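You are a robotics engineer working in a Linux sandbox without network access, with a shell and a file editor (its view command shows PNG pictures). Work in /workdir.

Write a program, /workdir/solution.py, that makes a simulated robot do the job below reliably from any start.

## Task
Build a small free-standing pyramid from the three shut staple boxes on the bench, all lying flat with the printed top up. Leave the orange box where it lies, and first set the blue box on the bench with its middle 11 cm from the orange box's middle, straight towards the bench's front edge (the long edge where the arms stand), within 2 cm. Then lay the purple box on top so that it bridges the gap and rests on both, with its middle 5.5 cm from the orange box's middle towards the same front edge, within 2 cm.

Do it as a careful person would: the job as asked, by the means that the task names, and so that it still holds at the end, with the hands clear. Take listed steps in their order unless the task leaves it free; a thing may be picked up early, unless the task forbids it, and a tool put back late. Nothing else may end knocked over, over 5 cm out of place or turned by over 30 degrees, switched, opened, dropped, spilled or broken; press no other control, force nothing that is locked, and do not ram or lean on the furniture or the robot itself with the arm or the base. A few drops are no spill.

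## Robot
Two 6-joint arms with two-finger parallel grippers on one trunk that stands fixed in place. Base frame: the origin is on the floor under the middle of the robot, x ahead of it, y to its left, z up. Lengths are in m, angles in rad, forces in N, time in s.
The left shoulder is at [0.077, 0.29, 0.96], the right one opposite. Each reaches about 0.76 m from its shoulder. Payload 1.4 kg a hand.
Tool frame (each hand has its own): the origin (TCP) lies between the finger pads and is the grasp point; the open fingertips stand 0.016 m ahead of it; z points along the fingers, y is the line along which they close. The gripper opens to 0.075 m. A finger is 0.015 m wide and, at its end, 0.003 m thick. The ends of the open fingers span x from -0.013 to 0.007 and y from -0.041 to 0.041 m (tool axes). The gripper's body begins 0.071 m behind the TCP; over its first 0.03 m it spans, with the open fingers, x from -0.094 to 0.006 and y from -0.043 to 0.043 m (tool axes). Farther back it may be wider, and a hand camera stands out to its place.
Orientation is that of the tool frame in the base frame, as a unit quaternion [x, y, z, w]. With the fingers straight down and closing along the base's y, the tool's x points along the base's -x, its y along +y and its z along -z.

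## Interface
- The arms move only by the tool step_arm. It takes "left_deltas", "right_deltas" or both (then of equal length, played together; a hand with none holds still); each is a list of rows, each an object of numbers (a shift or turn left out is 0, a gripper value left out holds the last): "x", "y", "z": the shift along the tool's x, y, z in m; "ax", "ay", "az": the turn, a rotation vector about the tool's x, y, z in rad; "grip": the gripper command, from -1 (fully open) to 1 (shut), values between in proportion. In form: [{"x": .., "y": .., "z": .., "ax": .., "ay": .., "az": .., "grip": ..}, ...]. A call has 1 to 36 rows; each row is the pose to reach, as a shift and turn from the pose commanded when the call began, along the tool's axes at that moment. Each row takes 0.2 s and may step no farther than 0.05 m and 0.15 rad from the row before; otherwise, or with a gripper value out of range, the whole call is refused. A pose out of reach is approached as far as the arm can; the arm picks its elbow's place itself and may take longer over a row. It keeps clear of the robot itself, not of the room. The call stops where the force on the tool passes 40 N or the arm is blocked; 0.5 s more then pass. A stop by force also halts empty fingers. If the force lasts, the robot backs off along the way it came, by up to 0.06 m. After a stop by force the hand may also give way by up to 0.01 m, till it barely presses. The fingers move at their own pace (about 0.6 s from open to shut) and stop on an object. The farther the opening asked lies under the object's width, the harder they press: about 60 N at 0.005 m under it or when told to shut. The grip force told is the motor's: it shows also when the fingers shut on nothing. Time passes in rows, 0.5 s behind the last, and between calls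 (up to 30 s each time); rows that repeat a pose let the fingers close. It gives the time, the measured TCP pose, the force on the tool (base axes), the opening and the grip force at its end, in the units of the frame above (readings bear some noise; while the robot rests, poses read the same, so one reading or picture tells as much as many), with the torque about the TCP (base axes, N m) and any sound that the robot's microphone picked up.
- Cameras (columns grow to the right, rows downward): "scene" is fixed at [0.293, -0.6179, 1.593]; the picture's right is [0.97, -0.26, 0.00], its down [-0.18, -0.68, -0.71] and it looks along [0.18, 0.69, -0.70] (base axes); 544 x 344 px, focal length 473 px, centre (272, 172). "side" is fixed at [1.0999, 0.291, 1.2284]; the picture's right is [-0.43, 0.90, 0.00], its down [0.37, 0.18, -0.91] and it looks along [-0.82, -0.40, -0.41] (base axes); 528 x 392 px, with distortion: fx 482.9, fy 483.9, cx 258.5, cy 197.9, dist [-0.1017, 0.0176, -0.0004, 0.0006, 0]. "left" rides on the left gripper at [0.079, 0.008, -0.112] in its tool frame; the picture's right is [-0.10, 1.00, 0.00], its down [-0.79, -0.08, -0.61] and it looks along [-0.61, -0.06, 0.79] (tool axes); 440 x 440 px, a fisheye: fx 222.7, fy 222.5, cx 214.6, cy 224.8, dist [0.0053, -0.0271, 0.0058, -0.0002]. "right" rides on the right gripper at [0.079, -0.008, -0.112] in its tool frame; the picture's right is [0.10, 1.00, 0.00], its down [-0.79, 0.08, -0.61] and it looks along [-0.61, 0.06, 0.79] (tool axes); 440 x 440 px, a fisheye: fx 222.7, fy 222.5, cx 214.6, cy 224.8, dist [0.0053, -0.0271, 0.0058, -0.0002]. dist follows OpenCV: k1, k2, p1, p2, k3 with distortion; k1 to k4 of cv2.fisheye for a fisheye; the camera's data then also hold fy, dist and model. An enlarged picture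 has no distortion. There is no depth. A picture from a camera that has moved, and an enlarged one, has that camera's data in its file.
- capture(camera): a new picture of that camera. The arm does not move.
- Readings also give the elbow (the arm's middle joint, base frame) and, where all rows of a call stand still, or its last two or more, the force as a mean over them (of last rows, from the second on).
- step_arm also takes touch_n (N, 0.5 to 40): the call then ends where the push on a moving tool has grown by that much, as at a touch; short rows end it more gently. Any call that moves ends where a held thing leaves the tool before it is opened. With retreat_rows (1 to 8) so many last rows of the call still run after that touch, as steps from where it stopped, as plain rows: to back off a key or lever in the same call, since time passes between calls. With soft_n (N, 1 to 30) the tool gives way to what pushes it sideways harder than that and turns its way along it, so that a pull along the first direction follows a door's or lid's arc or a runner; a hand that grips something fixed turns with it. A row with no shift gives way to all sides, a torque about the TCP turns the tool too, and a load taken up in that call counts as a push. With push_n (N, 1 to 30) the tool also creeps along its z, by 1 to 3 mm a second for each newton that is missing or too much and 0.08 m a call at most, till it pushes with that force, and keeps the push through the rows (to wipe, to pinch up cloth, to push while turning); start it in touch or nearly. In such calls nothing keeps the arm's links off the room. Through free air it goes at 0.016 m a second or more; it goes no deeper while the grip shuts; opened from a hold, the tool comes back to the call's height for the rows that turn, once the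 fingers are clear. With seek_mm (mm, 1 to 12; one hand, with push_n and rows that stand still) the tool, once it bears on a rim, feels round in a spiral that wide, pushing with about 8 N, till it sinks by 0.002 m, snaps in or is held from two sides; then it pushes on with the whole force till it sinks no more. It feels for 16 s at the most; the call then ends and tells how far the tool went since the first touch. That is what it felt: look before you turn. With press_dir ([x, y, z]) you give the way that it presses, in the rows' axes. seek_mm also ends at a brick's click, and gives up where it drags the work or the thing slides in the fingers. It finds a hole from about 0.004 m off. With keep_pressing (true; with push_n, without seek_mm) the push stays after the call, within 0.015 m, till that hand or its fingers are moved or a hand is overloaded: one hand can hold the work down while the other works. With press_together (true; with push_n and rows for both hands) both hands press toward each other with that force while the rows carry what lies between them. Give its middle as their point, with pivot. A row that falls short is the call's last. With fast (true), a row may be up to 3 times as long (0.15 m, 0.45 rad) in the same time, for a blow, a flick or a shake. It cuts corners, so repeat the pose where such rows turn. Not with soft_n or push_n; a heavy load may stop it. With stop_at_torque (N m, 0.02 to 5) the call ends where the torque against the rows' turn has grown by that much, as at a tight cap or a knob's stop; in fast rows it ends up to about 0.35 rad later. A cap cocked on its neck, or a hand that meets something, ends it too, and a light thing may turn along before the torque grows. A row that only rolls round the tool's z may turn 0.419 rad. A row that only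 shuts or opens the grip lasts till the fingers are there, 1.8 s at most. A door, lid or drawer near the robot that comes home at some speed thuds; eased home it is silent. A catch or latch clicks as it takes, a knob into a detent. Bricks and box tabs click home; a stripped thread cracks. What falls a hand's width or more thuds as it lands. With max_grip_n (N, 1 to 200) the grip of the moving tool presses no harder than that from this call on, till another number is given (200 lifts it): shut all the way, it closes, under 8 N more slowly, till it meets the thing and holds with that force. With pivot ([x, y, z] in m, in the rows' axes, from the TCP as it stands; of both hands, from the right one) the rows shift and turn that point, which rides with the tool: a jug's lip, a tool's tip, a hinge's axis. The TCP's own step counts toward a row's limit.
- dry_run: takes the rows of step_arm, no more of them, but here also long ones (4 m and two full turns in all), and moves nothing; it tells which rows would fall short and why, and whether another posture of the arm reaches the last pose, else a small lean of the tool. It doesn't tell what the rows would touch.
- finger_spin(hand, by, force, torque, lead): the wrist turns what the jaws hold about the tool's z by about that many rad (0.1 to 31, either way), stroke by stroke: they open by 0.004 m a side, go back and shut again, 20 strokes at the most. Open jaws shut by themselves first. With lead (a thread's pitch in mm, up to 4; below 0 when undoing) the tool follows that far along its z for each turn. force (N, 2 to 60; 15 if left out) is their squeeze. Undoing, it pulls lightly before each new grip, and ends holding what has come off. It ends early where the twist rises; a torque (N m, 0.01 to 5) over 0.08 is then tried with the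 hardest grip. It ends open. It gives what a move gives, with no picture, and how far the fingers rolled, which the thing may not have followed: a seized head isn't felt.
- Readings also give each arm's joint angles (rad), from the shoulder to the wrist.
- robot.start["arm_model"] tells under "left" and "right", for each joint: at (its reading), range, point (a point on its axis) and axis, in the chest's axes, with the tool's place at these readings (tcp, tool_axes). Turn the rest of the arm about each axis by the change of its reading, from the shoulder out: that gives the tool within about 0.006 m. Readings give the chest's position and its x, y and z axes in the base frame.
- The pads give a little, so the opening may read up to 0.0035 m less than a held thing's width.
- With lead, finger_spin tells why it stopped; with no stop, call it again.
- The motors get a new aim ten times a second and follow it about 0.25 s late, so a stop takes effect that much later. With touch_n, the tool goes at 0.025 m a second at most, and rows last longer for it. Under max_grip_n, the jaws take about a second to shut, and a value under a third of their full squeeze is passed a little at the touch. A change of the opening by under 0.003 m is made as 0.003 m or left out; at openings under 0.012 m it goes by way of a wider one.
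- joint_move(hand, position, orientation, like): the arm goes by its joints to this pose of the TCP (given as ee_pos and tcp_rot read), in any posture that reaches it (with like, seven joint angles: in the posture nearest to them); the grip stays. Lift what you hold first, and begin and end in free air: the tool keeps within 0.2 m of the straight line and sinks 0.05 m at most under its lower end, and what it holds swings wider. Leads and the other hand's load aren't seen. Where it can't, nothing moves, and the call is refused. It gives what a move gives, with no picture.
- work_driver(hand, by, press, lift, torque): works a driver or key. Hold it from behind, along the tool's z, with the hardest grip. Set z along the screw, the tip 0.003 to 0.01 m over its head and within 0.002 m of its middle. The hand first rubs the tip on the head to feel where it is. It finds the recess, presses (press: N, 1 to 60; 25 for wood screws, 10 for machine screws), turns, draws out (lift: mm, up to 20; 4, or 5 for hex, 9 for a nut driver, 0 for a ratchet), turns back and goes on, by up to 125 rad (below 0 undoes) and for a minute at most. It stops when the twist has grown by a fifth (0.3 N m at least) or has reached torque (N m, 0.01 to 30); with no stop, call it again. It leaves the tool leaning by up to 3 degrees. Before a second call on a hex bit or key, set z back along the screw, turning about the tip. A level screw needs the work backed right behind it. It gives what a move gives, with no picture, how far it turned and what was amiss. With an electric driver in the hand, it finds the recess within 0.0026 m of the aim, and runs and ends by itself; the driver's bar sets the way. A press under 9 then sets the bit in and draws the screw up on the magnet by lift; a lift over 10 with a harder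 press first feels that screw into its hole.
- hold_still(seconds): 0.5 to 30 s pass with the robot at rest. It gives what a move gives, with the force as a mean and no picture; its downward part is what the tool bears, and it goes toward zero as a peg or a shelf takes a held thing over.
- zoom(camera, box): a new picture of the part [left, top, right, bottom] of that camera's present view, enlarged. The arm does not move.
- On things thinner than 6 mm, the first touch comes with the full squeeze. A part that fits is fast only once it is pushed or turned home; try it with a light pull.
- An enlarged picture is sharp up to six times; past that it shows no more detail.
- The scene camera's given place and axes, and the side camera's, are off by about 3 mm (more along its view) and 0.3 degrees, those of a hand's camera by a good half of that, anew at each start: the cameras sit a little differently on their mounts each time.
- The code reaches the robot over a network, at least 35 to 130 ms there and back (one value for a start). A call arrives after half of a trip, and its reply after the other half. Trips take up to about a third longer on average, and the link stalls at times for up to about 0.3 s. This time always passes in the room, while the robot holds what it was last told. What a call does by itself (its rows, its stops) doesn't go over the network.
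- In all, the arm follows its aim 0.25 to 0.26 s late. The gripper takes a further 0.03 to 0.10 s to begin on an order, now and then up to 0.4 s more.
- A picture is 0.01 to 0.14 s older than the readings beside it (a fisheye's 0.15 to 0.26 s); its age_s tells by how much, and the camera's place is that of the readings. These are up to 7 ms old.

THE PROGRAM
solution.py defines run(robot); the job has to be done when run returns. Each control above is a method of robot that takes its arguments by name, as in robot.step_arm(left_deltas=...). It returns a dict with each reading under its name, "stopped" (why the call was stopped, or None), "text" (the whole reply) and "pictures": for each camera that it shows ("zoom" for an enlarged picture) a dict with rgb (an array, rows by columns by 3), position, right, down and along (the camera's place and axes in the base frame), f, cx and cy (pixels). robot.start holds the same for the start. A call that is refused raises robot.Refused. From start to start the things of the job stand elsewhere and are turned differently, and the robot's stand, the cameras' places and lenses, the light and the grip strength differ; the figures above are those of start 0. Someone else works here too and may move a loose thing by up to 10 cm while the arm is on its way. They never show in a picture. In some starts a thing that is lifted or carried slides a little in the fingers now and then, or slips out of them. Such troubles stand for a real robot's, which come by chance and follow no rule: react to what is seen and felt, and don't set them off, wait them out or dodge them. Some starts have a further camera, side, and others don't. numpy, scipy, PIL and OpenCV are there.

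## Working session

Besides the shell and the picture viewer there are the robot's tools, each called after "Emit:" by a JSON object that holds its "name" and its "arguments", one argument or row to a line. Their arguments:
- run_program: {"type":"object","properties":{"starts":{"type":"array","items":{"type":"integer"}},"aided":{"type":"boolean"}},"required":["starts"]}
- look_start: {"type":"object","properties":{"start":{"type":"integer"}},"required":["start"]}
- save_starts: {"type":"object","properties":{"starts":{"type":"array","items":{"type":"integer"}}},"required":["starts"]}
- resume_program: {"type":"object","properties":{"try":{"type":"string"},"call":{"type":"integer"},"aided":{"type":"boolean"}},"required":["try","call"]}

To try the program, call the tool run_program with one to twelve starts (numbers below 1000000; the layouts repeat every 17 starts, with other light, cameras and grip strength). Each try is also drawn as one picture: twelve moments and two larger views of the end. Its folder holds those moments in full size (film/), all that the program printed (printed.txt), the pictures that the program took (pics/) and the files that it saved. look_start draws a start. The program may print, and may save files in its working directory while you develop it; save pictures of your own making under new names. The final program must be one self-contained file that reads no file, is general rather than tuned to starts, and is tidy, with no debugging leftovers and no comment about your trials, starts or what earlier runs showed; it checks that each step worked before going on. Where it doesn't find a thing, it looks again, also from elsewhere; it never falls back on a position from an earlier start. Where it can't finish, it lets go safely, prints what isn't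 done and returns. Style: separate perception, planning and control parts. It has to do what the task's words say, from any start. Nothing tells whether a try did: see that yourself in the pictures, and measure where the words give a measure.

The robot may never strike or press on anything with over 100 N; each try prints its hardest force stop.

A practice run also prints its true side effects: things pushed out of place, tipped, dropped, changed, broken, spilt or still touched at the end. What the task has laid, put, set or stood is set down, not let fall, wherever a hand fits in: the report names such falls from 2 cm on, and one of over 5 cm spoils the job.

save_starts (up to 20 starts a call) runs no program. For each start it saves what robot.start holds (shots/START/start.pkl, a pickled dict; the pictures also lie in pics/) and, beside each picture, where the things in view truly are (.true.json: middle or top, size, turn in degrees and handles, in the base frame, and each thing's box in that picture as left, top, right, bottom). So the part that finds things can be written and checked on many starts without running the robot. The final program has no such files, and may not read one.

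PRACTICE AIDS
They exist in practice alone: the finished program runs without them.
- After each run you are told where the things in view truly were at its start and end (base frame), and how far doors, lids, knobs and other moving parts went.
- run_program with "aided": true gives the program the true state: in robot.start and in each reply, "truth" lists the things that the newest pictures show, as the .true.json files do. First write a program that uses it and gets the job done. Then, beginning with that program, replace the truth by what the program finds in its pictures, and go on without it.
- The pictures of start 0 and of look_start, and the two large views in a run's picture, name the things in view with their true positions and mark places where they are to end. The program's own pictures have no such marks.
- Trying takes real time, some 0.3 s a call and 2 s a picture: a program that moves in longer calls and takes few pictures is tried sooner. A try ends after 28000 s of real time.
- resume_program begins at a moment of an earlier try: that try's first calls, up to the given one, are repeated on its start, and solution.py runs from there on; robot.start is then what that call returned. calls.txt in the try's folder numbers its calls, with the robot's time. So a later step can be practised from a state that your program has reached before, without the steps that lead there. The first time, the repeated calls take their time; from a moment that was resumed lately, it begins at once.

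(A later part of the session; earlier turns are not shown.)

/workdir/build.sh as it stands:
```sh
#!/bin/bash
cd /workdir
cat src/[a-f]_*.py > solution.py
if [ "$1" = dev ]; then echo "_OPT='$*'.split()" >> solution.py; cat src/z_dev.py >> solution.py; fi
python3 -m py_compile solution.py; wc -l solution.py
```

```bash
cd /workdir && grep -B32 'do not get down' runs/018_start63/log.txt | cut -c1-175 | grep -v '^      [ob]'; ./build.sh dev scramble noside
```

```text
  t79.0 r move->[485 9 836] err [-0.5 -0.7 0.2][-0.3 -0.0 0.1] F[-0.7, -0.7, -1.9] el 1.27 op 0.0746 gf 0.1 touch 
  crept, left -0.2
  t80.6 r move->[451 9 932] err [-1.5 0.5 -0.0][0.3 0.2 -0.1] F[-2.1, -3.1, -2.9] el 1.20 op 0.0746 gf 0.0  
  LOOK sc:p(0.96,0.87,0.8) sc:o(0.96,0.88,0.8) ri:b(0.92,0.84,1.0) ri:o(0.97,0.79,0.7) le:p(0.96,0.87,0.8) le:b(0.94,0.87,0.8) le:o(0.97,0.82,0.7)
      purple [322.3 83.3 800.0][-0.0 0.0 0.2] lv 0
      E l[1.0 0.2 8.9][0.5 -0.9 2.5] r[3.8 3.2 2.3][0.8 0.8 -0.2]
SURVEY missing set() z 0.785 front [-1000.0 0.7 0.0] t 80.6 cpu 26
TRANSFER ('purple', 'left', 'lean 40', '[0.0 0.0 7.0]', np.False_, False)
  t86.1 r move->[465 -244 1063] err [-6.5 4.2 10.3][-0.0 -1.0 -0.4] F[-3.0, 0.2, -1.2] el 1.20 op 0.0746 gf 0.1  
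  t89.7 l move->[258 83 884] err [-14.1 9.7 1.5][0.3 0.7 -0.7] F[-0.4, 2.9, -0.5] el 2.45 op 0.0749 gf 0.0  
  LOOK le:p(0.96,0.79,1.0) le:b(0.94,0.77,0.9) le:o(0.98,0.70,0.4) sc:p(0.96,0.88,0.8) sc:b(0.96,0.91,0.8) sc:o(0.97,0.90,0.8) ri:b(0.92,0.89,1.0) ri:o(0.96,0.88,0.9) ri:p(0.9
      purple [322.1 81.9 800.0][-0.0 -0.1 0.1] lv 0
      E l[4.7 -2.8 10.5][-2.4 -1.8 2.4] r[1.1 11.6 7.4][0.7 -0.2 -0.3]
  t93.4 l move->[322 82 845] err [-2.6 -1.7 1.2][-0.0 -0.9 0.7] F[-1.8, 1.5, 0.7] el 2.35 op 0.0749 gf 0.1  
  LOOK le:p(0.92,0.78,1.0)
      purple [322.5 81.6 799.9][-0.0 -0.0 0.2] lv 0 in l tool [-3.3 -1.1 46.5] lean 40.5
      E l[4.5 -2.9 10.6][-1.9 -1.5 2.3]
  t94.8 l move->[323 82 835] err [3.1 -3.3 2.7][-0.3 -0.2 -0.1] F[-1.3, -0.7, 2.0] el 2.35 op 0.0749 gf 0.1 touch 
  t95.6 l move->[323 82 827] err [2.9 -3.2 8.2][-0.4 -0.2 0.0] F[-0.7, -0.6, 2.2] el 2.36 op 0.0749 gf 0.0 touch 
  t96.3 l move->[323 82 824] err [2.9 -3.1 11.0][-0.4 -0.2 0.0] F[-1.1, 0.0, 2.0] el 2.36 op 0.0749 gf 0.0 touch 
  t97.1 l move->[323 82 824] err [2.9 -3.1 10.9][-0.3 -0.2 0.1] F[-0.9, -0.9, 2.0] el 2.36 op 0.0749 gf 0.0 touch 
  t99.0 l move->[334 69 866] err [-0.8 1.5 -8.7][1.0 1.0 -0.3] F[2.3, -2.9, -1.5] el 2.28 op 0.0749 gf 0.0  
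  crept, left 49.9
  t100.2 l move->[333 71 868] err [-0.1 -0.4 -1.1][0.0 0.1 -0.1] F[0.7, 0.2, -3.4] el 2.26 op 0.0749 gf 0.1 touch 
  t101.4 l move->[333 71 878] err [0.1 0.4 -0.6][-0.1 0.1 -0.1] F[0.7, -0.3, -2.9] el 2.24 op 0.0749 gf 0.0 touch 
  t102.6 l move->[333 71 888] err [-0.4 -0.1 0.8][-0.3 -0.3 0.1] F[1.3, -0.1, -3.9] el 2.22 op 0.0749 gf 0.0 touch 
  crept, left -1.8
  t104.2 l move->[289 71 979] err [3.2 -1.4 0.9][-0.3 0.4 -0.2] F[0.1, 2.6, -4.2] el 2.01 op 0.0749 gf 0.2  
Trouble: the fingers do not get down round the purple box
1521 solution.py
```

Emit:
{"name": "run_program", "arguments": {
  "starts": [59,60,61,62,63,64]
}}

```text
start 59: the program ran to its end; ended at 314 s after 323 calls; force stops 0; side effects: none; picture: runs/019_start59/film.png
truly, at the start (base frame, m): stock staple box middle [0.414, 0.052, 0.795], turned -90.0 degrees; main bench top [0.76, -0.41, 0.78], turned -90.0 degrees; stock staple box middle [0.404, 0.512, 0.795], turned -90.0 degrees; stock staple box flap middle [0.356, 0.512, 0.798], turned to -0.0 degrees (shut 0.0, open 90.0); stock staple box flap middle [0.474, 0.32, 0.798], turned to -0.0 degrees (shut 0.0, open 90.0); stock staple box middle [0.522, 0.32, 0.795], turned -90.0 degrees; staple strip middle [0.629, -0.402, 0.783], turned 172.0 degrees; staple strip middle [0.635, -0.414, 0.788], turned -155.0 degrees; staple strip middle [0.646, -0.425, 0.789], turned -153.0 degrees; magazine cover middle [0.645, 0.557, 0.813], slid to 0.0 (shut 0.0, open 0.095); staple strip middle [0.663, -0.355, 0.783], turned 143.0 degrees; staple strip middle [0.646, -0.459, 0.783], turned -174.0 degrees; staple strip middle [0.66, -0.435, 0.783], turned 177.0 degrees; staple strip middle [0.658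, -0.473, 0.787], turned -135.0 degrees; staple strip middle [0.673, -0.413, 0.783], turned 172.0 degrees; seat wadding middle [0.279, -0.729, 0.841], its own corners [[0.355, -0.58, 0.852], [0.181, -0.85, 0.854], [0.181, -0.907, 0.829], [0.392, -0.561, 0.829]], 86% lying open
truly, at the end (base frame, m): stock staple box middle [0.413, 0.319, 0.795], turned -90.0 degrees; main bench top [0.76, -0.41, 0.78], turned -90.0 degrees; stock staple box middle [0.467, 0.321, 0.825], turned -91.0 degrees; stock staple box flap middle [0.419, 0.322, 0.828], turned to -0.0 degrees (shut 0.0, open 90.0); stock staple box flap middle [0.474, 0.32, 0.798], turned to -0.0 degrees (shut 0.0, open 90.0); stock staple box middle [0.522, 0.32, 0.795], turned -90.0 degrees; stock staple box flap middle [0.365, 0.319, 0.798], turned to -0.0 degrees (shut 0.0, open 90.0); stapler trigger middle [0.679, 0.516, 0.803], turned to -0.0 degrees (shut 0.0, open 17.0); magazine cover middle [0.645, 0.557, 0.813], slid to 0.0 (shut 0.0, open 0.095); air stapler middle [0.696, 0.565, 0.803], turned 88.0 degrees; orange stapler catch middle [0.671, 0.633, 0.816], slid to -0.0 (shut 0.0, open 0.01)
truly, parts that move: stock staple box flap turns from 0 (shut) to 90 (open) degrees: -0 at the start, -0 to -0 on the way, -0 at the end; stock staple box flap turns from 0 (shut) to 90 (open) degrees: -0 at the start, -0 to -0 on the way, -0 at the end; magazine cover slides from 0 (shut) to 95 (open) mm: 0 at the start, 0 to 0 on the way, 0 at the end; stock staple box flap turns from 0 (shut) to 90 (open) degrees: -0 at the start, -0 to -0 on the way, -0 at the end; stapler trigger turns from 0 (shut) to 17 (open) degrees: -0 at the start, -0 to -0 on the way, -0 at the end; orange stapler catch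 slides from 0 (shut) to 10 (open) mm: -0 at the start, -0 to -0 on the way, -0 at the end; stock staple box flap turns from 0 (shut) to 90 (open) degrees: -0 at the start, -0 to -0 on the way, -0 at the end; stock staple box flap turns from 0 (shut) to 90 (open) degrees: -0 at the start, -0 to -0 on the way, -0 at the end
SCRAMBLE blue [361 100 799] -43 True
SCRAMBLE purple [381 333 799] -49 True
Trouble: the purple box does not come to rest in its place
Done: the blue box lies in front of the orange one, and the purple box bridges both.

start 60: the program ran to its end; ended at 309 s after 245 calls; force stops 0; side effects: none; picture: runs/019_start60/film.png
truly, at the start (base frame, m): stock staple box middle [0.37, -0.212, 0.795], turned -90.0 degrees; main bench top [0.76, -0.46, 0.78], turned -90.0 degrees; stock staple box middle [0.332, 0.292, 0.795], turned -90.0 degrees; stock staple box flap middle [0.284, 0.292, 0.798], turned to -0.0 degrees (shut 0.0, open 90.0); stock staple box flap middle [0.322, -0.212, 0.798], turned to -0.0 degrees (shut 0.0, open 90.0); stock staple box flap middle [0.496, 0.11, 0.798], turned to -0.0 degrees (shut 0.0, open 90.0); stock staple box middle [0.544, 0.11, 0.795], turned -90.0 degrees; magazine cover middle [0.645, 0.507, 0.813], slid to 0.0 (shut 0.0, open 0.095); stapler trigger middle [0.679, 0.466, 0.803], turned to -0.0 degrees (shut 0.0, open 17.0)
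truly, at the end (base frame, m): stock staple box middle [0.435, 0.11, 0.795], turned -90.0 degrees; main bench top [0.76, -0.46, 0.78], turned -90.0 degrees; stock staple box middle [0.49, 0.109, 0.825], turned -90.0 degrees; stock staple box flap middle [0.442, 0.109, 0.828], turned to -0.0 degrees (shut 0.0, open 90.0); stock staple box flap middle [0.496, 0.11, 0.798], turned to -0.0 degrees (shut 0.0, open 90.0); stock staple box flap middle [0.387, 0.11, 0.798], turned to -0.0 degrees (shut 0.0, open 90.0); stock staple box middle [0.544, 0.11, 0.795], turned -90.0 degrees; stapler trigger middle [0.679, 0.466, 0.803], turned to -0.0 degrees (shut 0.0, open 17.0)
truly, parts that move: stock staple box flap turns from 0 (shut) to 90 (open) degrees: -0 at the start, -0 to -0 on the way, -0 at the end; stock staple box flap turns from 0 (shut) to 90 (open) degrees: -0 at the start, -0 to -0 on the way, -0 at the end; stock staple box flap turns from 0 (shut) to 90 (open) degrees: -0 at the start, -0 to -0 on the way, -0 at the end; magazine cover slides from 0 (shut) to 95 (open) mm: 0 at the start, 0 to 0 on the way, 0 at the end; stapler trigger turns from 0 (shut) to 17 (open) degrees: -0 at the start, -0 to -0 on the way, -0 at the end; stock staple box flap turns from 0 (shut) to 90 (open) degrees: -0 at the start, -0 to -0 on the way, -0 at the end; stock staple box flap turns from 0 (shut) to 90 (open) degrees: -0 at the start, -0 to -0 on the way, -0 at the end; stock staple box flap turns from 0 (shut) to 90 (open) degrees: -0 at the start, -0 to -0 on the way, -0 at the end
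SCRAMBLE blue [438 -208 799] 46 True
SCRAMBLE purple [413 147 799] -6 True
Trouble: no hand can take the blue box to its place
Trouble: no hand can take the blue box to its place
Trouble: no hand can take the blue box to its place
Not done: the blue box is not seen to lie in its place.
Not done: the purple box is not seen to lie in its place.

start 61: the program ran to its end; ended at 204 s after 201 calls; force stops 0; side effects: none; picture: runs/019_start61/film.png
truly, at the start (base frame, m): stock staple box middle [0.441, -0.21, 0.795], turned -90.0 degrees; main bench top [0.76, -0.46, 0.78], turned -90.0 degrees; stock staple box middle [0.416, 0.261, 0.795], turned -90.0 degrees; stock staple box flap middle [0.368, 0.261, 0.798], turned to -0.0 degrees (shut 0.0, open 90.0); stock staple box flap middle [0.393, -0.21, 0.798], turned to -0.0 degrees (shut 0.0, open 90.0); stock staple box flap middle [0.572, 0.074, 0.798], turned to -0.0 degrees (shut 0.0, open 90.0); stock staple box middle [0.62, 0.074, 0.795], turned -90.0 degrees; seat wadding middle [0.279, -0.779, 0.841], its own corners [[0.355, -0.63, 0.852], [0.181, -0.9, 0.854], [0.181, -0.957, 0.829], [0.392, -0.611, 0.829]], 86% lying open; staple strip middle [0.629, -0.452, 0.783], turned 172.0 degrees; staple strip middle [0.635, -0.463, 0.788], turned -155.0 degrees; staple strip middle [0.646, -0.475, 0.789], turned -153.0 degrees; staple strip middle [0.646, -0.508, 0.783], turned -174.0 degrees; staple strip middle [0.66, -0.485, 0.783], turned 177.0 degrees; staple strip middle [0.658, -0.523, 0.787], turned -135.0 degrees; staple strip middle [0.663, -0.405, 0.783], turned 143.0 degrees; staple strip middle [0.673, -0.463, 0.783], turned 172.0 degrees
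truly, at the end (base frame, m): stock staple box middle [0.513, 0.075, 0.795], turned -90.0 degrees; main bench top [0.76, -0.46, 0.78], turned -90.0 degrees; stock staple box middle [0.566, 0.073, 0.825], turned -90.0 degrees; stock staple box flap middle [0.517, 0.073, 0.828], turned to -0.0 degrees (shut 0.0, open 90.0); stock staple box flap middle [0.572, 0.074, 0.798], turned to 0.3 degrees (shut 0.0, open 90.0); stock staple box flap middle [0.465, 0.075, 0.798], turned to -0.0 degrees (shut 0.0, open 90.0); stock staple box middle [0.62, 0.074, 0.795], turned -90.0 degrees; staple strip middle [0.663, -0.405, 0.783], turned 143.0 degrees; staple strip middle [0.629, -0.452, 0.783], turned 172.0 degrees; staple strip middle [0.635, -0.463, 0.788], turned -155.0 degrees; staple strip middle [0.646, -0.475, 0.789], turned -153.0 degrees; staple strip middle [0.673, -0.463, 0.783], turned 172.0 degrees; staple strip middle [0.66, -0.485, 0.783], turned 177.0 degrees; staple strip middle [0.646, -0.508, 0.783], turned -174.0 degrees; stapler trigger middle [0.679, 0.466, 0.803], turned to -0.0 degrees (shut 0.0, open 17.0)
truly, parts that move: stock staple box flap turns from 0 (shut) to 90 (open) degrees: -0 at the start, -0 to -0 on the way, -0 at the end; stock staple box flap turns from 0 (shut) to 90 (open) degrees: -0 at the start, -0 to -0 on the way, -0 at the end; stock staple box flap turns from 0 (shut) to 90 (open) degrees: -0 at the start, -0 to -0 on the way, -0 at the end; stock staple box flap turns from 0 (shut) to 90 (open) degrees: -0 at the start, -0 to -0 on the way, -0 at the end; stock staple box flap turns from 0 (shut) to 90 (open) degrees: -0 at the start, -0 to -0 on the way, -0 at the end; stock staple box flap turns from 0 (shut) to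 90 (open) degrees: -0 at the start, -0 to -0 on the way, -0 at the end; stock staple box flap turns from 0 (shut) to 90 (open) degrees: -0 at the start, -0 to -0 on the way, -0 at the end; stock staple box flap turns from 0 (shut) to 90 (open) degrees: -0 at the start, -0 to -0 on the way, -0 at the end
SCRAMBLE blue [423 -186 801] -50 True
SCRAMBLE purple [489 316 801] 10 True
Done: the blue box lies in front of the orange one, and the purple box bridges both.

start 62: the program ran to its end; ended at 264 s after 254 calls; force stops 0; side effects: none; picture: runs/019_start62/film.png
truly, at the start (base frame, m): stock staple box middle [0.424, -0.297, 0.795], turned -90.0 degrees; main bench top [0.81, -0.41, 0.78], turned -90.0 degrees; stock staple box middle [0.451, 0.149, 0.795], turned -90.0 degrees; stock staple box flap middle [0.403, 0.149, 0.798], turned to -0.0 degrees (shut 0.0, open 90.0); stock staple box flap middle [0.376, -0.297, 0.798], turned to -0.0 degrees (shut 0.0, open 90.0); seat wadding middle [0.329, -0.729, 0.841], its own corners [[0.405, -0.58, 0.852], [0.231, -0.85, 0.854], [0.231, -0.907, 0.829], [0.442, -0.561, 0.829]], 86% lying open; stock staple box flap middle [0.58, 0.007, 0.798], turned to -0.0 degrees (shut 0.0, open 90.0); stock staple box middle [0.628, 0.007, 0.795], turned -90.0 degrees
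truly, at the end (base frame, m): stock staple box middle [0.521, 0.005, 0.795], turned -91.0 degrees; main bench top [0.81, -0.41, 0.78], turned -90.0 degrees; stock staple box middle [0.577, 0.01, 0.825], turned -90.0 degrees; stock staple box flap middle [0.529, 0.01, 0.828], turned to -0.0 degrees (shut 0.0, open 90.0); stock staple box flap middle [0.473, 0.005, 0.798], turned to -0.0 degrees (shut 0.0, open 90.0); stock staple box flap middle [0.58, 0.007, 0.798], turned to -0.0 degrees (shut 0.0, open 90.0); stock staple box middle [0.628, 0.007, 0.795], turned -90.0 degrees; staple strip middle [0.713, -0.355, 0.783], turned 143.0 degrees
truly, parts that move: stock staple box flap turns from 0 (shut) to 90 (open) degrees: -0 at the start, -0 to -0 on the way, -0 at the end; stock staple box flap turns from 0 (shut) to 90 (open) degrees: -0 at the start, -0 to -0 on the way, -0 at the end; stock staple box flap turns from 0 (shut) to 90 (open) degrees: -0 at the start, -0 to -0 on the way, -0 at the end; stock staple box flap turns from 0 (shut) to 90 (open) degrees: -0 at the start, -0 to -0 on the way, -0 at the end; stock staple box flap turns from 0 (shut) to 90 (open) degrees: -0 at the start, -0 to -0 on the way, -0 at the end; stock staple box flap turns from 0 (shut) to 90 (open) degrees: -0 at the start, -0 to -0 on the way, -0 at the end; stock staple box flap turns from 0 (shut) to 90 (open) degrees: -0 at the start, -0 to -0 on the way, -0 at the end; stock staple box flap turns from 0 (shut) to 90 (open) degrees: -0 at the start, -0 to -0 on the way, -0 at the end
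SCRAMBLE blue [383 -272 800] 20 True
SCRAMBLE purple [497 -42 800] -8 True
Done: the blue box lies in front of the orange one, and the purple box bridges both.

start 63: the program ran to its end; ended at 230 s after 242 calls; force stops 0; side effects: none; picture: runs/019_start63/film.png
truly, at the start (base frame, m): stock staple box middle [0.358, -0.188, 0.795], turned -90.0 degrees; main bench top [0.76, -0.46, 0.78], turned -90.0 degrees; stock staple box middle [0.32, 0.08, 0.795], turned -90.0 degrees; stock staple box flap middle [0.31, -0.188, 0.798], turned to -0.0 degrees (shut 0.0, open 90.0); stock staple box flap middle [0.272, 0.08, 0.798], turned to -0.0 degrees (shut 0.0, open 90.0); stock staple box flap middle [0.546, 0.006, 0.798], turned to -0.0 degrees (shut 0.0, open 90.0); stock staple box middle [0.594, 0.006, 0.795], turned -90.0 degrees; staple strip middle [0.629, -0.452, 0.783], turned 172.0 degrees; staple strip middle [0.663, -0.405, 0.783], turned 143.0 degrees; staple strip middle [0.635, -0.464, 0.788], turned -155.0 degrees; staple strip middle [0.646, -0.475, 0.789], turned -153.0 degrees
truly, at the end (base frame, m): stock staple box middle [0.486, 0.006, 0.795], turned -90.0 degrees; main bench top [0.76, -0.46, 0.78], turned -90.0 degrees; stock staple box middle [0.54, 0.007, 0.825], turned -90.0 degrees; stock staple box flap middle [0.492, 0.006, 0.828], turned to -0.0 degrees (shut 0.0, open 90.0); stock staple box flap middle [0.438, 0.006, 0.798], turned to -0.0 degrees (shut 0.0, open 90.0); stock staple box flap middle [0.546, 0.006, 0.798], turned to -0.0 degrees (shut 0.0, open 90.0); stock staple box middle [0.594, 0.006, 0.795], turned -90.0 degrees; staple strip middle [0.663, -0.405, 0.783], turned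 143.0 degrees; staple strip middle [0.629, -0.452, 0.783], turned 172.0 degrees; staple strip middle [0.635, -0.464, 0.788], turned -155.0 degrees; staple strip middle [0.646, -0.475, 0.789], turned -153.0 degrees; staple strip middle [0.673, -0.463, 0.783], turned 172.0 degrees; staple strip middle [0.66, -0.485, 0.783], turned 177.0 degrees; staple strip middle [0.646, -0.509, 0.783], turned -174.0 degrees; staple strip middle [0.658, -0.523, 0.787], turned -135.0 degrees
truly, parts that move: stock staple box flap turns from 0 (shut) to 90 (open) degrees: -0 at the start, -0 to -0 on the way, -0 at the end; stock staple box flap turns from 0 (shut) to 90 (open) degrees: -0 at the start, -0 to -0 on the way, -0 at the end; stock staple box flap turns from 0 (shut) to 90 (open) degrees: -0 at the start, -0 to -0 on the way, -0 at the end; stock staple box flap turns from 0 (shut) to 90 (open) degrees: -0 at the start, -0 to -0 on the way, -0 at the end; stock staple box flap turns from 0 (shut) to 90 (open) degrees: -0 at the start, -0 to -0 on the way, -0 at the end; stock staple box flap turns from 0 (shut) to 90 (open) degrees: -0 at the start, -0 to -0 on the way, -0 at the end; stock staple box flap turns from 0 (shut) to 90 (open) degrees: -0 at the start, -0 to -0 on the way, -0 at the end; stock staple box flap turns from 0 (shut) to 90 (open) degrees: -0 at the start, -0 to -0 on the way, -0 at the end
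SCRAMBLE blue [360 -103 799] -49 True
SCRAMBLE trouble the blue box does not come to rest in its place
SCRAMBLE purple [353 56 799] -29 True
Done: the blue box lies in front of the orange one, and the purple box bridges both.

start 64: the program ran to its end; ended at 265 s after 260 calls; force stops 0; side effects: none; picture: runs/019_start64/film.png
truly, at the start (base frame, m): stock staple box middle [0.373, -0.189, 0.795], turned -90.0 degrees; main bench top [0.71, -0.46, 0.78], turned -90.0 degrees; stock staple box middle [0.348, 0.341, 0.795], turned -90.0 degrees; stock staple box flap middle [0.3, 0.341, 0.798], turned to -0.0 degrees (shut 0.0, open 90.0); stock staple box flap middle [0.325, -0.189, 0.798], turned to -0.0 degrees (shut 0.0, open 90.0); stock staple box flap middle [0.518, 0.118, 0.798], turned to -0.0 degrees (shut 0.0, open 90.0); stock staple box middle [0.566, 0.118, 0.795], turned -90.0 degrees; magazine cover middle [0.595, 0.507, 0.813], slid to 0.0 (shut 0.0, open 0.095); stapler trigger middle [0.629, 0.466, 0.803], turned to -0.0 degrees (shut 0.0, open 17.0); air stapler middle [0.646, 0.515, 0.803], turned 88.0 degrees
truly, at the end (base frame, m): stock staple box middle [0.455, 0.118, 0.795], turned -90.0 degrees; main bench top [0.71, -0.46, 0.78], turned -90.0 degrees; stock staple box middle [0.513, 0.117, 0.825], turned -90.0 degrees; stock staple box flap middle [0.464, 0.117, 0.828], turned to -0.0 degrees (shut 0.0, open 90.0); stock staple box flap middle [0.518, 0.118, 0.798], turned to 0.0 degrees (shut 0.0, open 90.0); stock staple box flap middle [0.407, 0.118, 0.798], turned to -0.0 degrees (shut 0.0, open 90.0); stock staple box middle [0.566, 0.118, 0.795], turned -90.0 degrees; stapler trigger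 middle [0.629, 0.466, 0.803], turned to -0.0 degrees (shut 0.0, open 17.0); staple strip middle [0.613, -0.405, 0.783], turned 143.0 degrees; air stapler middle [0.646, 0.515, 0.803], turned 88.0 degrees; magazine cover middle [0.595, 0.507, 0.813], slid to 0.0 (shut 0.0, open 0.095); staple strip middle [0.579, -0.452, 0.783], turned 172.0 degrees; staple strip middle [0.585, -0.463, 0.788], turned -155.0 degrees
truly, parts that move: stock staple box flap turns from 0 (shut) to 90 (open) degrees: -0 at the start, -0 to -0 on the way, -0 at the end; stock staple box flap turns from 0 (shut) to 90 (open) degrees: -0 at the start, -0 to -0 on the way, -0 at the end; stock staple box flap turns from 0 (shut) to 90 (open) degrees: -0 at the start, -0 to -0 on the way, 0 at the end; magazine cover slides from 0 (shut) to 95 (open) mm: 0 at the start, 0 to 0 on the way, 0 at the end; stapler trigger turns from 0 (shut) to 17 (open) degrees: -0 at the start, -0 to -0 on the way, -0 at the end; stock staple box flap turns from 0 (shut) to 90 (open) degrees: -0 at the start, -0 to -0 on the way, -0 at the end; stock staple box flap turns from 0 (shut) to 90 (open) degrees: -0 at the start, -0 to -0 on the way, -0 at the end; stock staple box flap turns from 0 (shut) to 90 (open) degrees: -0 at the start, -0 to -0 on the way, -0 at the end
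SCRAMBLE blue [322 -115 799] 47 True
SCRAMBLE purple [425 102 799] 21 True
Done: the blue box lies in front of the orange one, and the purple box bridges both.
```

```bash
cd /workdir; ls; wc -l src/*; cat build.sh; ls runs | tail -20
```

```text
R.pkl
__pycache__
build.sh
col.py
devutil.py
e1.py
ed.py
kin.py
m1.png
m2.png
mont.py
pics
replay.py
runs
shots
slides.py
solution.py
src
src_v2
start0
summ.py
sv.txt
t2.py
t3.py
t4.py
t_close.py
t_col.py
t_creep.py
t_fail.py
t_legs.py
t_perc.py
t_plan.py
t_reach.py
t_rej.py
t_survey.py
tex.py
tex2.py
viz.py
   94 src/a_head.py
  426 src/b_perc.py
  237 src/c_world.py
  309 src/d_plan.py
  120 src/e_ctrl.py
  228 src/f_job.py
  106 src/z_dev.py
 1520 total
#!/bin/bash
cd /workdir
cat src/[a-f]_*.py > solution.py
if [ "$1" = dev ]; then echo "_OPT='$*'.split()" >> solution.py; cat src/z_dev.py >> solution.py; fi
python3 -m py_compile solution.py; wc -l solution.py
016_start51
016_start52
017_start53
017_start54
017_start55
017_start56
017_start57
017_start58
018_start59
018_start60
018_start61
018_start62
018_start63
018_start64
019_start59
019_start60
019_start61
019_start62
019_start63
019_start64
```

```bash
cd /workdir; cat src/a_head.py src/d_plan.py
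```

```text
"""Build a pyramid of three staple boxes: blue in front of orange, purple across both.

The file has four parts: perception (pictures to box poses), planning (which hand, which
grasp, which way), control (arm and gripper moves) and the job that ties them together.
Poses are 4 x 4 matrices in the base frame. A box's x runs along its length towards the
label and its z out of its printed top. Lengths are in m and angles in rad.
"""
from collections import Counter
from contextlib import suppress
from dataclasses import dataclass
from itertools import product

import cv2
import numpy as np
from scipy.optimize import least_squares
from scipy.spatial.transform import Rotation

BOX = np.array([0.098, 0.064, 0.030])
HALF = BOX / 2
CORNERS = HALF * [(x, y, z) for x in (-1, 1) for y in (-1, 1) for z in (-1, 1)]
NAMES = ("orange", "blue", "purple")
HANDS = ("left", "right")
UP = np.array([0.0, 0.0, 1.0])
DEG = np.pi / 180


class Trouble(Exception):
    """A step did not work out; the job looks again and starts that step anew."""


# ======================================================================================
# Geometry
# ======================================================================================

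def rotation(vector):
    return cv2.Rodrigues(np.asarray(vector, float))[0]


def rotation_vector(matrix):
    return Rotation.from_matrix(matrix).as_rotvec()


def make_pose(position=(0, 0, 0), axes=np.eye(3)):
    pose = np.eye(4)
    pose[:3, :3], pose[:3, 3] = axes, position
    return pose


def flat_pose(position, yaw):
    return make_pose(position, rotation(yaw * UP))


def inverse(pose):
    return make_pose(-pose[:3, :3].T @ pose[:3, 3], pose[:3, :3].T)


def transform(pose, points):
    return points @ pose[:3, :3].T + pose[:3, 3]


def moved(pose, shift, turn=(0, 0, 0)):
    """The pose shifted, and turned about its own origin, both in base axes."""
    return make_pose(pose[:3, 3] + shift, rotation(turn) @ pose[:3, :3])


def difference(pose, origin):
    """The shift and turn, as six numbers, with which `moved` takes origin to pose."""
    return np.r_[pose[:3, 3] - origin[:3, 3], rotation_vector(pose[:3, :3] @ origin[:3, :3].T)]


def yaw_of(pose):
    return np.arctan2(pose[1, 0], pose[0, 0])


def tilt_of(pose):
    return np.arccos(np.clip(pose[2, 2], -1, 1))


def unit(vector):
    return vector / np.linalg.norm(vector, axis=-1, keepdims=True)



def level_distance(pose, other):
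    return np.linalg.norm(pose[:2, 3] - other[:2, 3])


def box_cover(margin):
    """A grid of points over a box's outline, grown by the margin, in the box's frame."""
    x, y = np.meshgrid(*(np.linspace(-half, half, 15) for half in HALF[:2] + margin))
    return np.stack([x, y, np.zeros_like(x)], -1)


HALF_TURN = flat_pose((0, 0, 0), np.pi)

# ======================================================================================
# Planning
# ======================================================================================

BLUE_OFFSET, PURPLE_OFFSET = 0.11, 0.055    # from the orange box towards the front edge
GRASP_HEIGHT = 0.007                        # of the grasp point over the box's middle
GRASP_SHIFTS = (0, -0.01, 0.01, -0.02)      # of the grasp point along the box
BACK_OFF = 0.10                             # along the fingers, from a grasp to the first look
GOOD_SLACK, LEAST_SLACK = 0.052, 0.015      # see Chain.slack
LONGEST_LEG = 0.16                          # that a box is carried between two looks
# Clearances of a carried box: over the bench, over a box, over other things and over its place.
CARRY_HEIGHT, HOP_HEIGHT, CLUTTER_HEIGHT, HOVER_HEIGHT = 0.018, 0.012, 0.08, 0.008
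# Balls (middle in the tool frame, radius) round the open fingers and the hand's camera.
HAND_BALLS = [((0, side * 0.041, 0.008), 0.007) for side in (-1, 1)] + [
    ((-0.015, side * 0.046, -0.015), 0.010) for side in (-1, 1)] + [((0.079, 0, -0.112), 0.022)]


class Chain:
    """An arm's kinematics, from the robot's own description of its joints."""

    def __init__(self, start, hand):
        model = start["arm_model"][hand]
        chest = make_pose(start["chest position"], np.array(start["chest axes"]).T)
        live = np.linalg.norm(model["axis"], axis=1) > 0.5
        self.home, self.limits = np.array(model["at"])[live], np.array(model["range"])[live]
        self.points = transform(chest, np.array(model["point"])[live])
        self.axes = unit(np.array(model["axis"])[live] @ chest[:3, :3].T)
        self.tool = chest @ make_pose(model["tcp"], Rotation.from_matrix(np.array(model["tool_axes"]).T).as_matrix())
        self.span = np.linalg.norm(np.diff(self.points[1:4], axis=0), axis=1).sum()

    def forward(self, angles):
        """The tool's pose, and each joint's point and axis."""
        frame, points, axes = np.eye(4), [], []
        for point, axis, angle in zip(self.points, self.axes, angles - self.home):
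            points.append(transform(frame, point))
            axes.append(frame[:3, :3] @ axis)
            turn = rotation(axis * angle)
            frame = frame @ make_pose(point - turn @ point, turn)
        return frame @ self.tool, np.array(points), np.array(axes)

    def skeleton(self, pose):
        """The points of shoulder, elbow, wrist joints and tool at a pose; None if it is out of reach."""
        angles, weights, last = self.home, np.repeat((1, 0.2), 3), np.inf
        for _ in range(40):
            tool, points, axes = self.forward(angles)
            error = difference(pose, tool) * weights
            size = np.linalg.norm(error)
            if size < 5e-4:
                at_limit = np.abs(angles[:, None] - self.limits).min() < 0.08
                return None if at_limit else np.vstack([points[1:], tool[:3, 3]])
            if abs(last - size) < 1e-4:
                break
            jacobian = np.c_[np.cross(axes, tool[:3, 3] - points), axes].T * weights[:, None]
            step = jacobian.T @ np.linalg.solve(jacobian @ jacobian.T + 1e-4 * np.eye(6), error)
            angles, last = np.clip(angles + step * min(1, 0.5 / np.abs(step).max()), *self.limits.T), size
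        return None

    def slack(self, skeleton):
        """How much farther the elbow could stretch. A nearly straight arm sways."""
        return -1.0 if skeleton is None else self.span - np.linalg.norm(skeleton[2] - skeleton[0])


def tool_axes(yaw, lean):
    """Fingers down and closing across the heading `yaw`, then leaned forward by `lean`."""
    return rotation(yaw * UP) @ rotation([0, -lean, 0]) @ np.diag([-1.0, 1.0, -1.0])


def backed_off(tool, distance):
    return moved(tool, -distance * tool[:3, 2])


def footprint(pose, margin=0.0):
    corners = (HALF[:2] + margin) * [(1, 1), (-1, 1), (-1, -1), (1, -1)]
    return np.float32(transform(pose, np.c_[corners, np.zeros(4)])[:, :2])


def overlap(pose, other, margin=0.0):
    """The area that two boxes share as seen from above, the first grown by the margin."""
    return cv2.intersectConvexConvex(footprint(pose, margin) * 1000, footprint(other) * 1000)[0] * 1e-6


def top_of(pose):
    return transform(pose, CORNERS)[:, 2].max()


def hand_fits(tool, obstacles, bench, margin=0.0):
    for middle, radius in HAND_BALLS:
        point = transform(tool, np.array(middle))
        gaps = [np.linalg.norm(np.maximum(np.abs(transform(inverse(box), point)) - HALF, 0)) for box in obstacles]
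        if min(gaps + [point[2] - bench.height]) < radius + margin:
            return False
    return True


def arm_gap(first, second):
    """The least distance between two arms' skeletons."""
    a, b = (np.linspace(s[:-1], s[1:], 6).reshape(-1, 3) for s in (first, second))
    return np.linalg.norm(a[:, None] - b, axis=-1).min()


@dataclass
class Transfer:
    """One box to be moved: to its place in the pyramid, or else to a spot on the bench."""
    name: str
    hand: str
    grasp: np.ndarray           # the tool's pose in the box's frame
    lean: int                   # of the tool, in degrees
    turned: bool                # whether the box ends with its label towards the robot
    spot: np.ndarray = None


class Planner:
    def __init__(self, world, arms):
        self.world, self.arms = world, arms
        self.failures = Counter()

    def note_failure(self, transfer):
        """Makes a grasp that did not work a little less welcome next time."""
        self.failures[transfer.name, transfer.hand, transfer.lean] += 1

    def others(self, name):
        return [pose for other, pose in self.world.boxes.items() if other != name]

    def goal(self, name):
        """A box's place in the pyramid, reckoned from where the orange box lies now."""
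        bench, orange = self.world.bench, self.world.boxes["orange"]
        if name == "purple":
            offset, level = PURPLE_OFFSET, 1
        else:
            orange_reach = np.abs(bench.front @ orange[:3, :2]) @ HALF[:2]
            offset, level = max(BLUE_OFFSET, orange_reach + HALF[0] + 0.01), 0
        position = np.r_[(orange[:3, 3] + offset * bench.front)[:2], bench.level_z(level)]
        return flat_pose(position, np.arctan2(-bench.front[1], -bench.front[0]))

    def target(self, transfer):
        place = self.goal(transfer.name) if transfer.spot is None else transfer.spot
        return place @ HALF_TURN if transfer.turned else place

    def in_place(self, name, tolerance):
        boxes, goal = self.world.boxes, self.goal(name)
        if name == "purple":
            rests = self.world.levels.get(name) == 1 and all(
                overlap(boxes[name], boxes[under]) > 0.1 * BOX[0] * BOX[1] for under in ("orange", "blue"))
        else:
            rests = self.world.levels.get(name) == 0
        straight = abs(boxes[name][:3, 0] @ goal[:3, 0]) > np.cos(15 * DEG)
        return rests and straight and level_distance(boxes[name], goal) < tolerance

    def unfinished(self):
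        """The boxes that are not yet where the task wants them, in the order of their steps."""
        if self.in_place("blue", 0.016) and self.in_place("purple", 0.012):
            return []
        return ["purple"] if self.in_place("blue", 0.010) else ["blue", "purple"]

    def next_transfer(self):
        name = self.unfinished()[0]
        goal, boxes = self.goal(name), self.world.boxes
        if name == "purple":
            return self.transfer_to(name, goal) or self.transfer_aside(name)

        def purple_within(margin):
            return overlap(goal, boxes["purple"], margin) or overlap(boxes["blue"], boxes["purple"], margin - 0.012)

        transfer = None if purple_within(0.012) else self.transfer_to(name, goal)
        return transfer or self.transfer_aside("purple" if purple_within(0.04) else name)

    def transfer_to(self, name, place, box=None):
        """The grasp, as upright and central as a bent elbow allows, that reaches both box and place."""
        box = self.world.boxes[name] if box is None else box
        height = GRASP_HEIGHT + (0.005 if tilt_of(box) > 5 * DEG else 0)
        options = sorted((abs(lean) + 0.5 * max(lean - 40, 0) ** 2 + 1200 * abs(shift), lean, shift)
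                         for lean in range(-10, 51, 5) for shift in GRASP_SHIFTS)
        hands = sorted(HANDS, key=lambda hand: self.arms[hand].distance(box) + self.arms[hand].distance(place))
        least, best = np.inf, None
        for awkwardness, lean, shift in options:
            grasp = make_pose((shift, 0, height), tool_axes(0, lean * DEG))
            for hand, turned in product(hands, (box[0, 0] < 0, box[0, 0] >= 0)):
                if awkwardness >= least:
                    return best
                held = HALF_TURN @ grasp if turned else grasp
                slack = self.slack_at(hand, name, (place @ grasp, box @ held))
                cost = awkwardness + 2000 * max(GOOD_SLACK - slack, 0) + 12 * self.failures[name, hand, lean]
                if slack > LEAST_SLACK and cost < least:
                    least, best = cost, Transfer(name, hand, held, lean, turned)
        return best

    def slack_at(self, hand, name, tools):
        """The arm's least slack at these poses and a little above; negative if one is impossible."""
        arm, slack = self.arms[hand], 1.0
        if not all(hand_fits(tool, self.others(name), self.world.bench) for tool in tools):
            return -1.0
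        for tool, rise in product(tools, (0, 0.04)):
            slack = min(slack, arm.chain.slack(arm.skeleton(moved(tool, rise * UP))))
            if slack < 0:
                break
        return slack

    def free_spots(self, name, near):
        """Free places on the bench, clear of the other boxes and of the pyramid, the nearest first."""
        bench, site = self.world.bench, self.goal("blue")
        spots = [make_pose((x, y, bench.level_z(0)), site[:3, :3])
                 for x in np.arange(0.3, 0.62, 0.04) for y in np.arange(-0.44, 0.45, 0.04)]
        taken = self.others(name) + [site, moved(site, 0.1 * bench.front)]
        free = [spot for spot in spots if bench.is_free(spot, 0.02) and (bench.edge - spot[:3, 3]) @ bench.front > 0.07
                and not any(overlap(spot, box, 0.04) for box in taken)]
        return sorted(free, key=lambda spot: level_distance(spot, near))

    def transfer_aside(self, name):
        """A move to a free spot from which the box can later be taken to its place."""
        box, goal = self.world.boxes[name], self.goal(name)
        for spot in self.free_spots(name, make_pose((box[:3, 3] + goal[:3, 3]) / 2 - [0.05, 0, 0]))[:12]:
            transfer = self.transfer_to(name, spot) if level_distance(spot, box) > 0.03 else None
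            if transfer and self.transfer_to(name, goal, spot):
                transfer.spot = spot
                return transfer
        return None

    def present_grasp(self, transfer):
        return inverse(self.world.boxes[transfer.name]) @ self.arms[transfer.hand].pose

    def hindrance(self, transfer):
        """Why the carried box cannot go on to its place; None if it can."""
        name, target, grasp = transfer.name, self.target(transfer), self.present_grasp(transfer)
        slid = difference(grasp, transfer.grasp)
        if abs(grasp[0, 3]) > 0.04 or grasp[2, 3] > HALF[2] + 0.005 or np.linalg.norm(slid[3:]) > 20 * DEG:
            return f"the {name} box has slid too far in the fingers"
        if name == "purple" and transfer.spot is None:
            if not self.in_place("blue", 0.015):
                return "the blue box is no longer in its place"
        elif any(overlap(target, box, 0.003) for box in self.others(name)):
            return f"the place of the {name} box is taken"
        if self.slack_at(transfer.hand, name, [moved(target @ grasp, HOVER_HEIGHT * UP)]) < LEAST_SLACK / 2:
            return f"the place of the {name} box is out of reach"
        return None

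    def refuge(self, transfer, origin):
        """The nearest spot where the carried box can be put down; at worst where it came from."""
        name, bench, box = transfer.name, self.world.bench, self.world.boxes[transfer.name]
        turn, grasp = HALF_TURN if transfer.turned else np.eye(4), self.present_grasp(transfer)
        below = flat_pose((*box[:2, 3], bench.level_z(0)), yaw_of(box @ turn))
        here = bench.is_free(below, 0) and not any(overlap(below, other, 0.004) for other in self.others(name))
        for spot in [below] * bool(here) + self.free_spots(name, box)[:20]:
            if self.slack_at(transfer.hand, name, [moved(spot @ turn @ grasp, HOVER_HEIGHT * UP)]) > 0:
                return spot
        return origin @ turn

    def least_height(self, transfer, pose):
        """How high the middle of the carried box has to be at a place, for box and hand to pass."""
        bench, others = self.world.bench, self.others(transfer.name)
        if not bench.is_free(pose, 0.005):
            return bench.level_z(0) + CLUTTER_HEIGHT
        floor = max([top_of(box) for box in others if overlap(pose, box, 0.018)], default=bench.height)
        height = max(floor + HOP_HEIGHT, bench.height + CARRY_HEIGHT) + HALF[2]
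        tool = moved(pose, (height - pose[2, 3]) * UP) @ self.present_grasp(transfer)
        rises = np.arange(0, 0.06, 0.01)
        return height + next((rise for rise in rises if hand_fits(moved(tool, rise * UP), others, bench, 0.006)), 0.06)

    def next_leg(self, transfer):
        """The carried box's next pose on its way: low over the bench, higher only near other things."""
        box, target = self.world.boxes[transfer.name], self.target(transfer)
        if level_distance(box, target) < 0.025:
            rise = target[2, 3] + HOVER_HEIGHT - box[2, 3]
            return moved(box, rise * UP) if rise > 0.005 else moved(target, HOVER_HEIGHT * UP)
        beside_orange = transfer.name == "blue" and transfer.spot is None
        end = moved(target, 0.015 * self.world.bench.front) if beside_orange else target
        shift, turn = np.split(difference(end, box), 2)
        distance = level_distance(box, end)
        parts = np.linspace(0, 1 / np.ceil(distance / LONGEST_LEG), int(min(distance, LONGEST_LEG) / 0.01) + 2)
        line = [flat_pose(box[:3, 3] + shift * part, yaw_of(box) + turn[2] * part) for part in parts]
        heights = [self.least_height(transfer, pose) for pose in line]
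        free = next((k for k, height in enumerate(heights) if height > box[2, 3] + 0.006), len(line))
        if free < min(4, len(line)):
            return moved(box, (max(heights[:4]) - box[2, 3]) * UP)
        return moved(line[free - 1], (max(heights[:free]) - line[free - 1][2, 3]) * UP)

    def hovers(self, transfer, tolerance):
        """Whether the carried box is right over its place, and level."""
        error = difference(moved(self.target(transfer), HOVER_HEIGHT * UP), self.world.boxes[transfer.name])
        return (np.linalg.norm(error[:2]) < tolerance and abs(error[2]) < 0.005 + tolerance
                and np.linalg.norm(error[3:]) < tolerance / HALF[0])

    def lookout(self, hand, site, busy_poses):
        """A pose from which the hand's camera sees the site from the side, clear of the other arm."""
        arm, other = self.arms[hand], self.arms[other_hand(hand)]
        busy = [s for s in map(other.skeleton, [other.pose, *busy_poses]) if s is not None]
        side, height, best = (1 if hand == "right" else -1), 0.29, (0, None)
        for distance in (0.38, 0.44, 0.50, 0.58, 0.66):
            for bearing in np.array([80, 65, 50, 35]) * DEG * side:
                camera = site - [distance * np.cos(bearing), distance * np.sin(bearing), -height]
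                axes = tool_axes(0.65 * bearing, np.arctan2(distance * np.cos(0.35 * bearing), height) - 20 * DEG)
                tool = make_pose(camera - axes @ self.world.mounts[hand][:3, 3], axes)
                skeleton = arm.skeleton(tool) if camera[0] > 0.2 and abs(camera[1]) < 0.62 else None
                if arm.chain.slack(skeleton) > GOOD_SLACK:
                    gap = min((arm_gap(skeleton, s) for s in busy), default=1)
                    if gap > 0.22:
                        return tool
                    best = max(best, (gap, tool), key=lambda option: option[0])
        return best[1] if best[0] > 0.17 else self.rest(hand)

    def rest(self, hand):
        """A pose high over the bench's edge on the arm's own side."""
        y = self.arms[hand].chain.points[0, 1] * 1.4
        return make_pose((0.3, y, self.world.bench.height + 0.22), tool_axes(0, 0))


def other_hand(hand):
    return HANDS[1 - HANDS.index(hand)]
```

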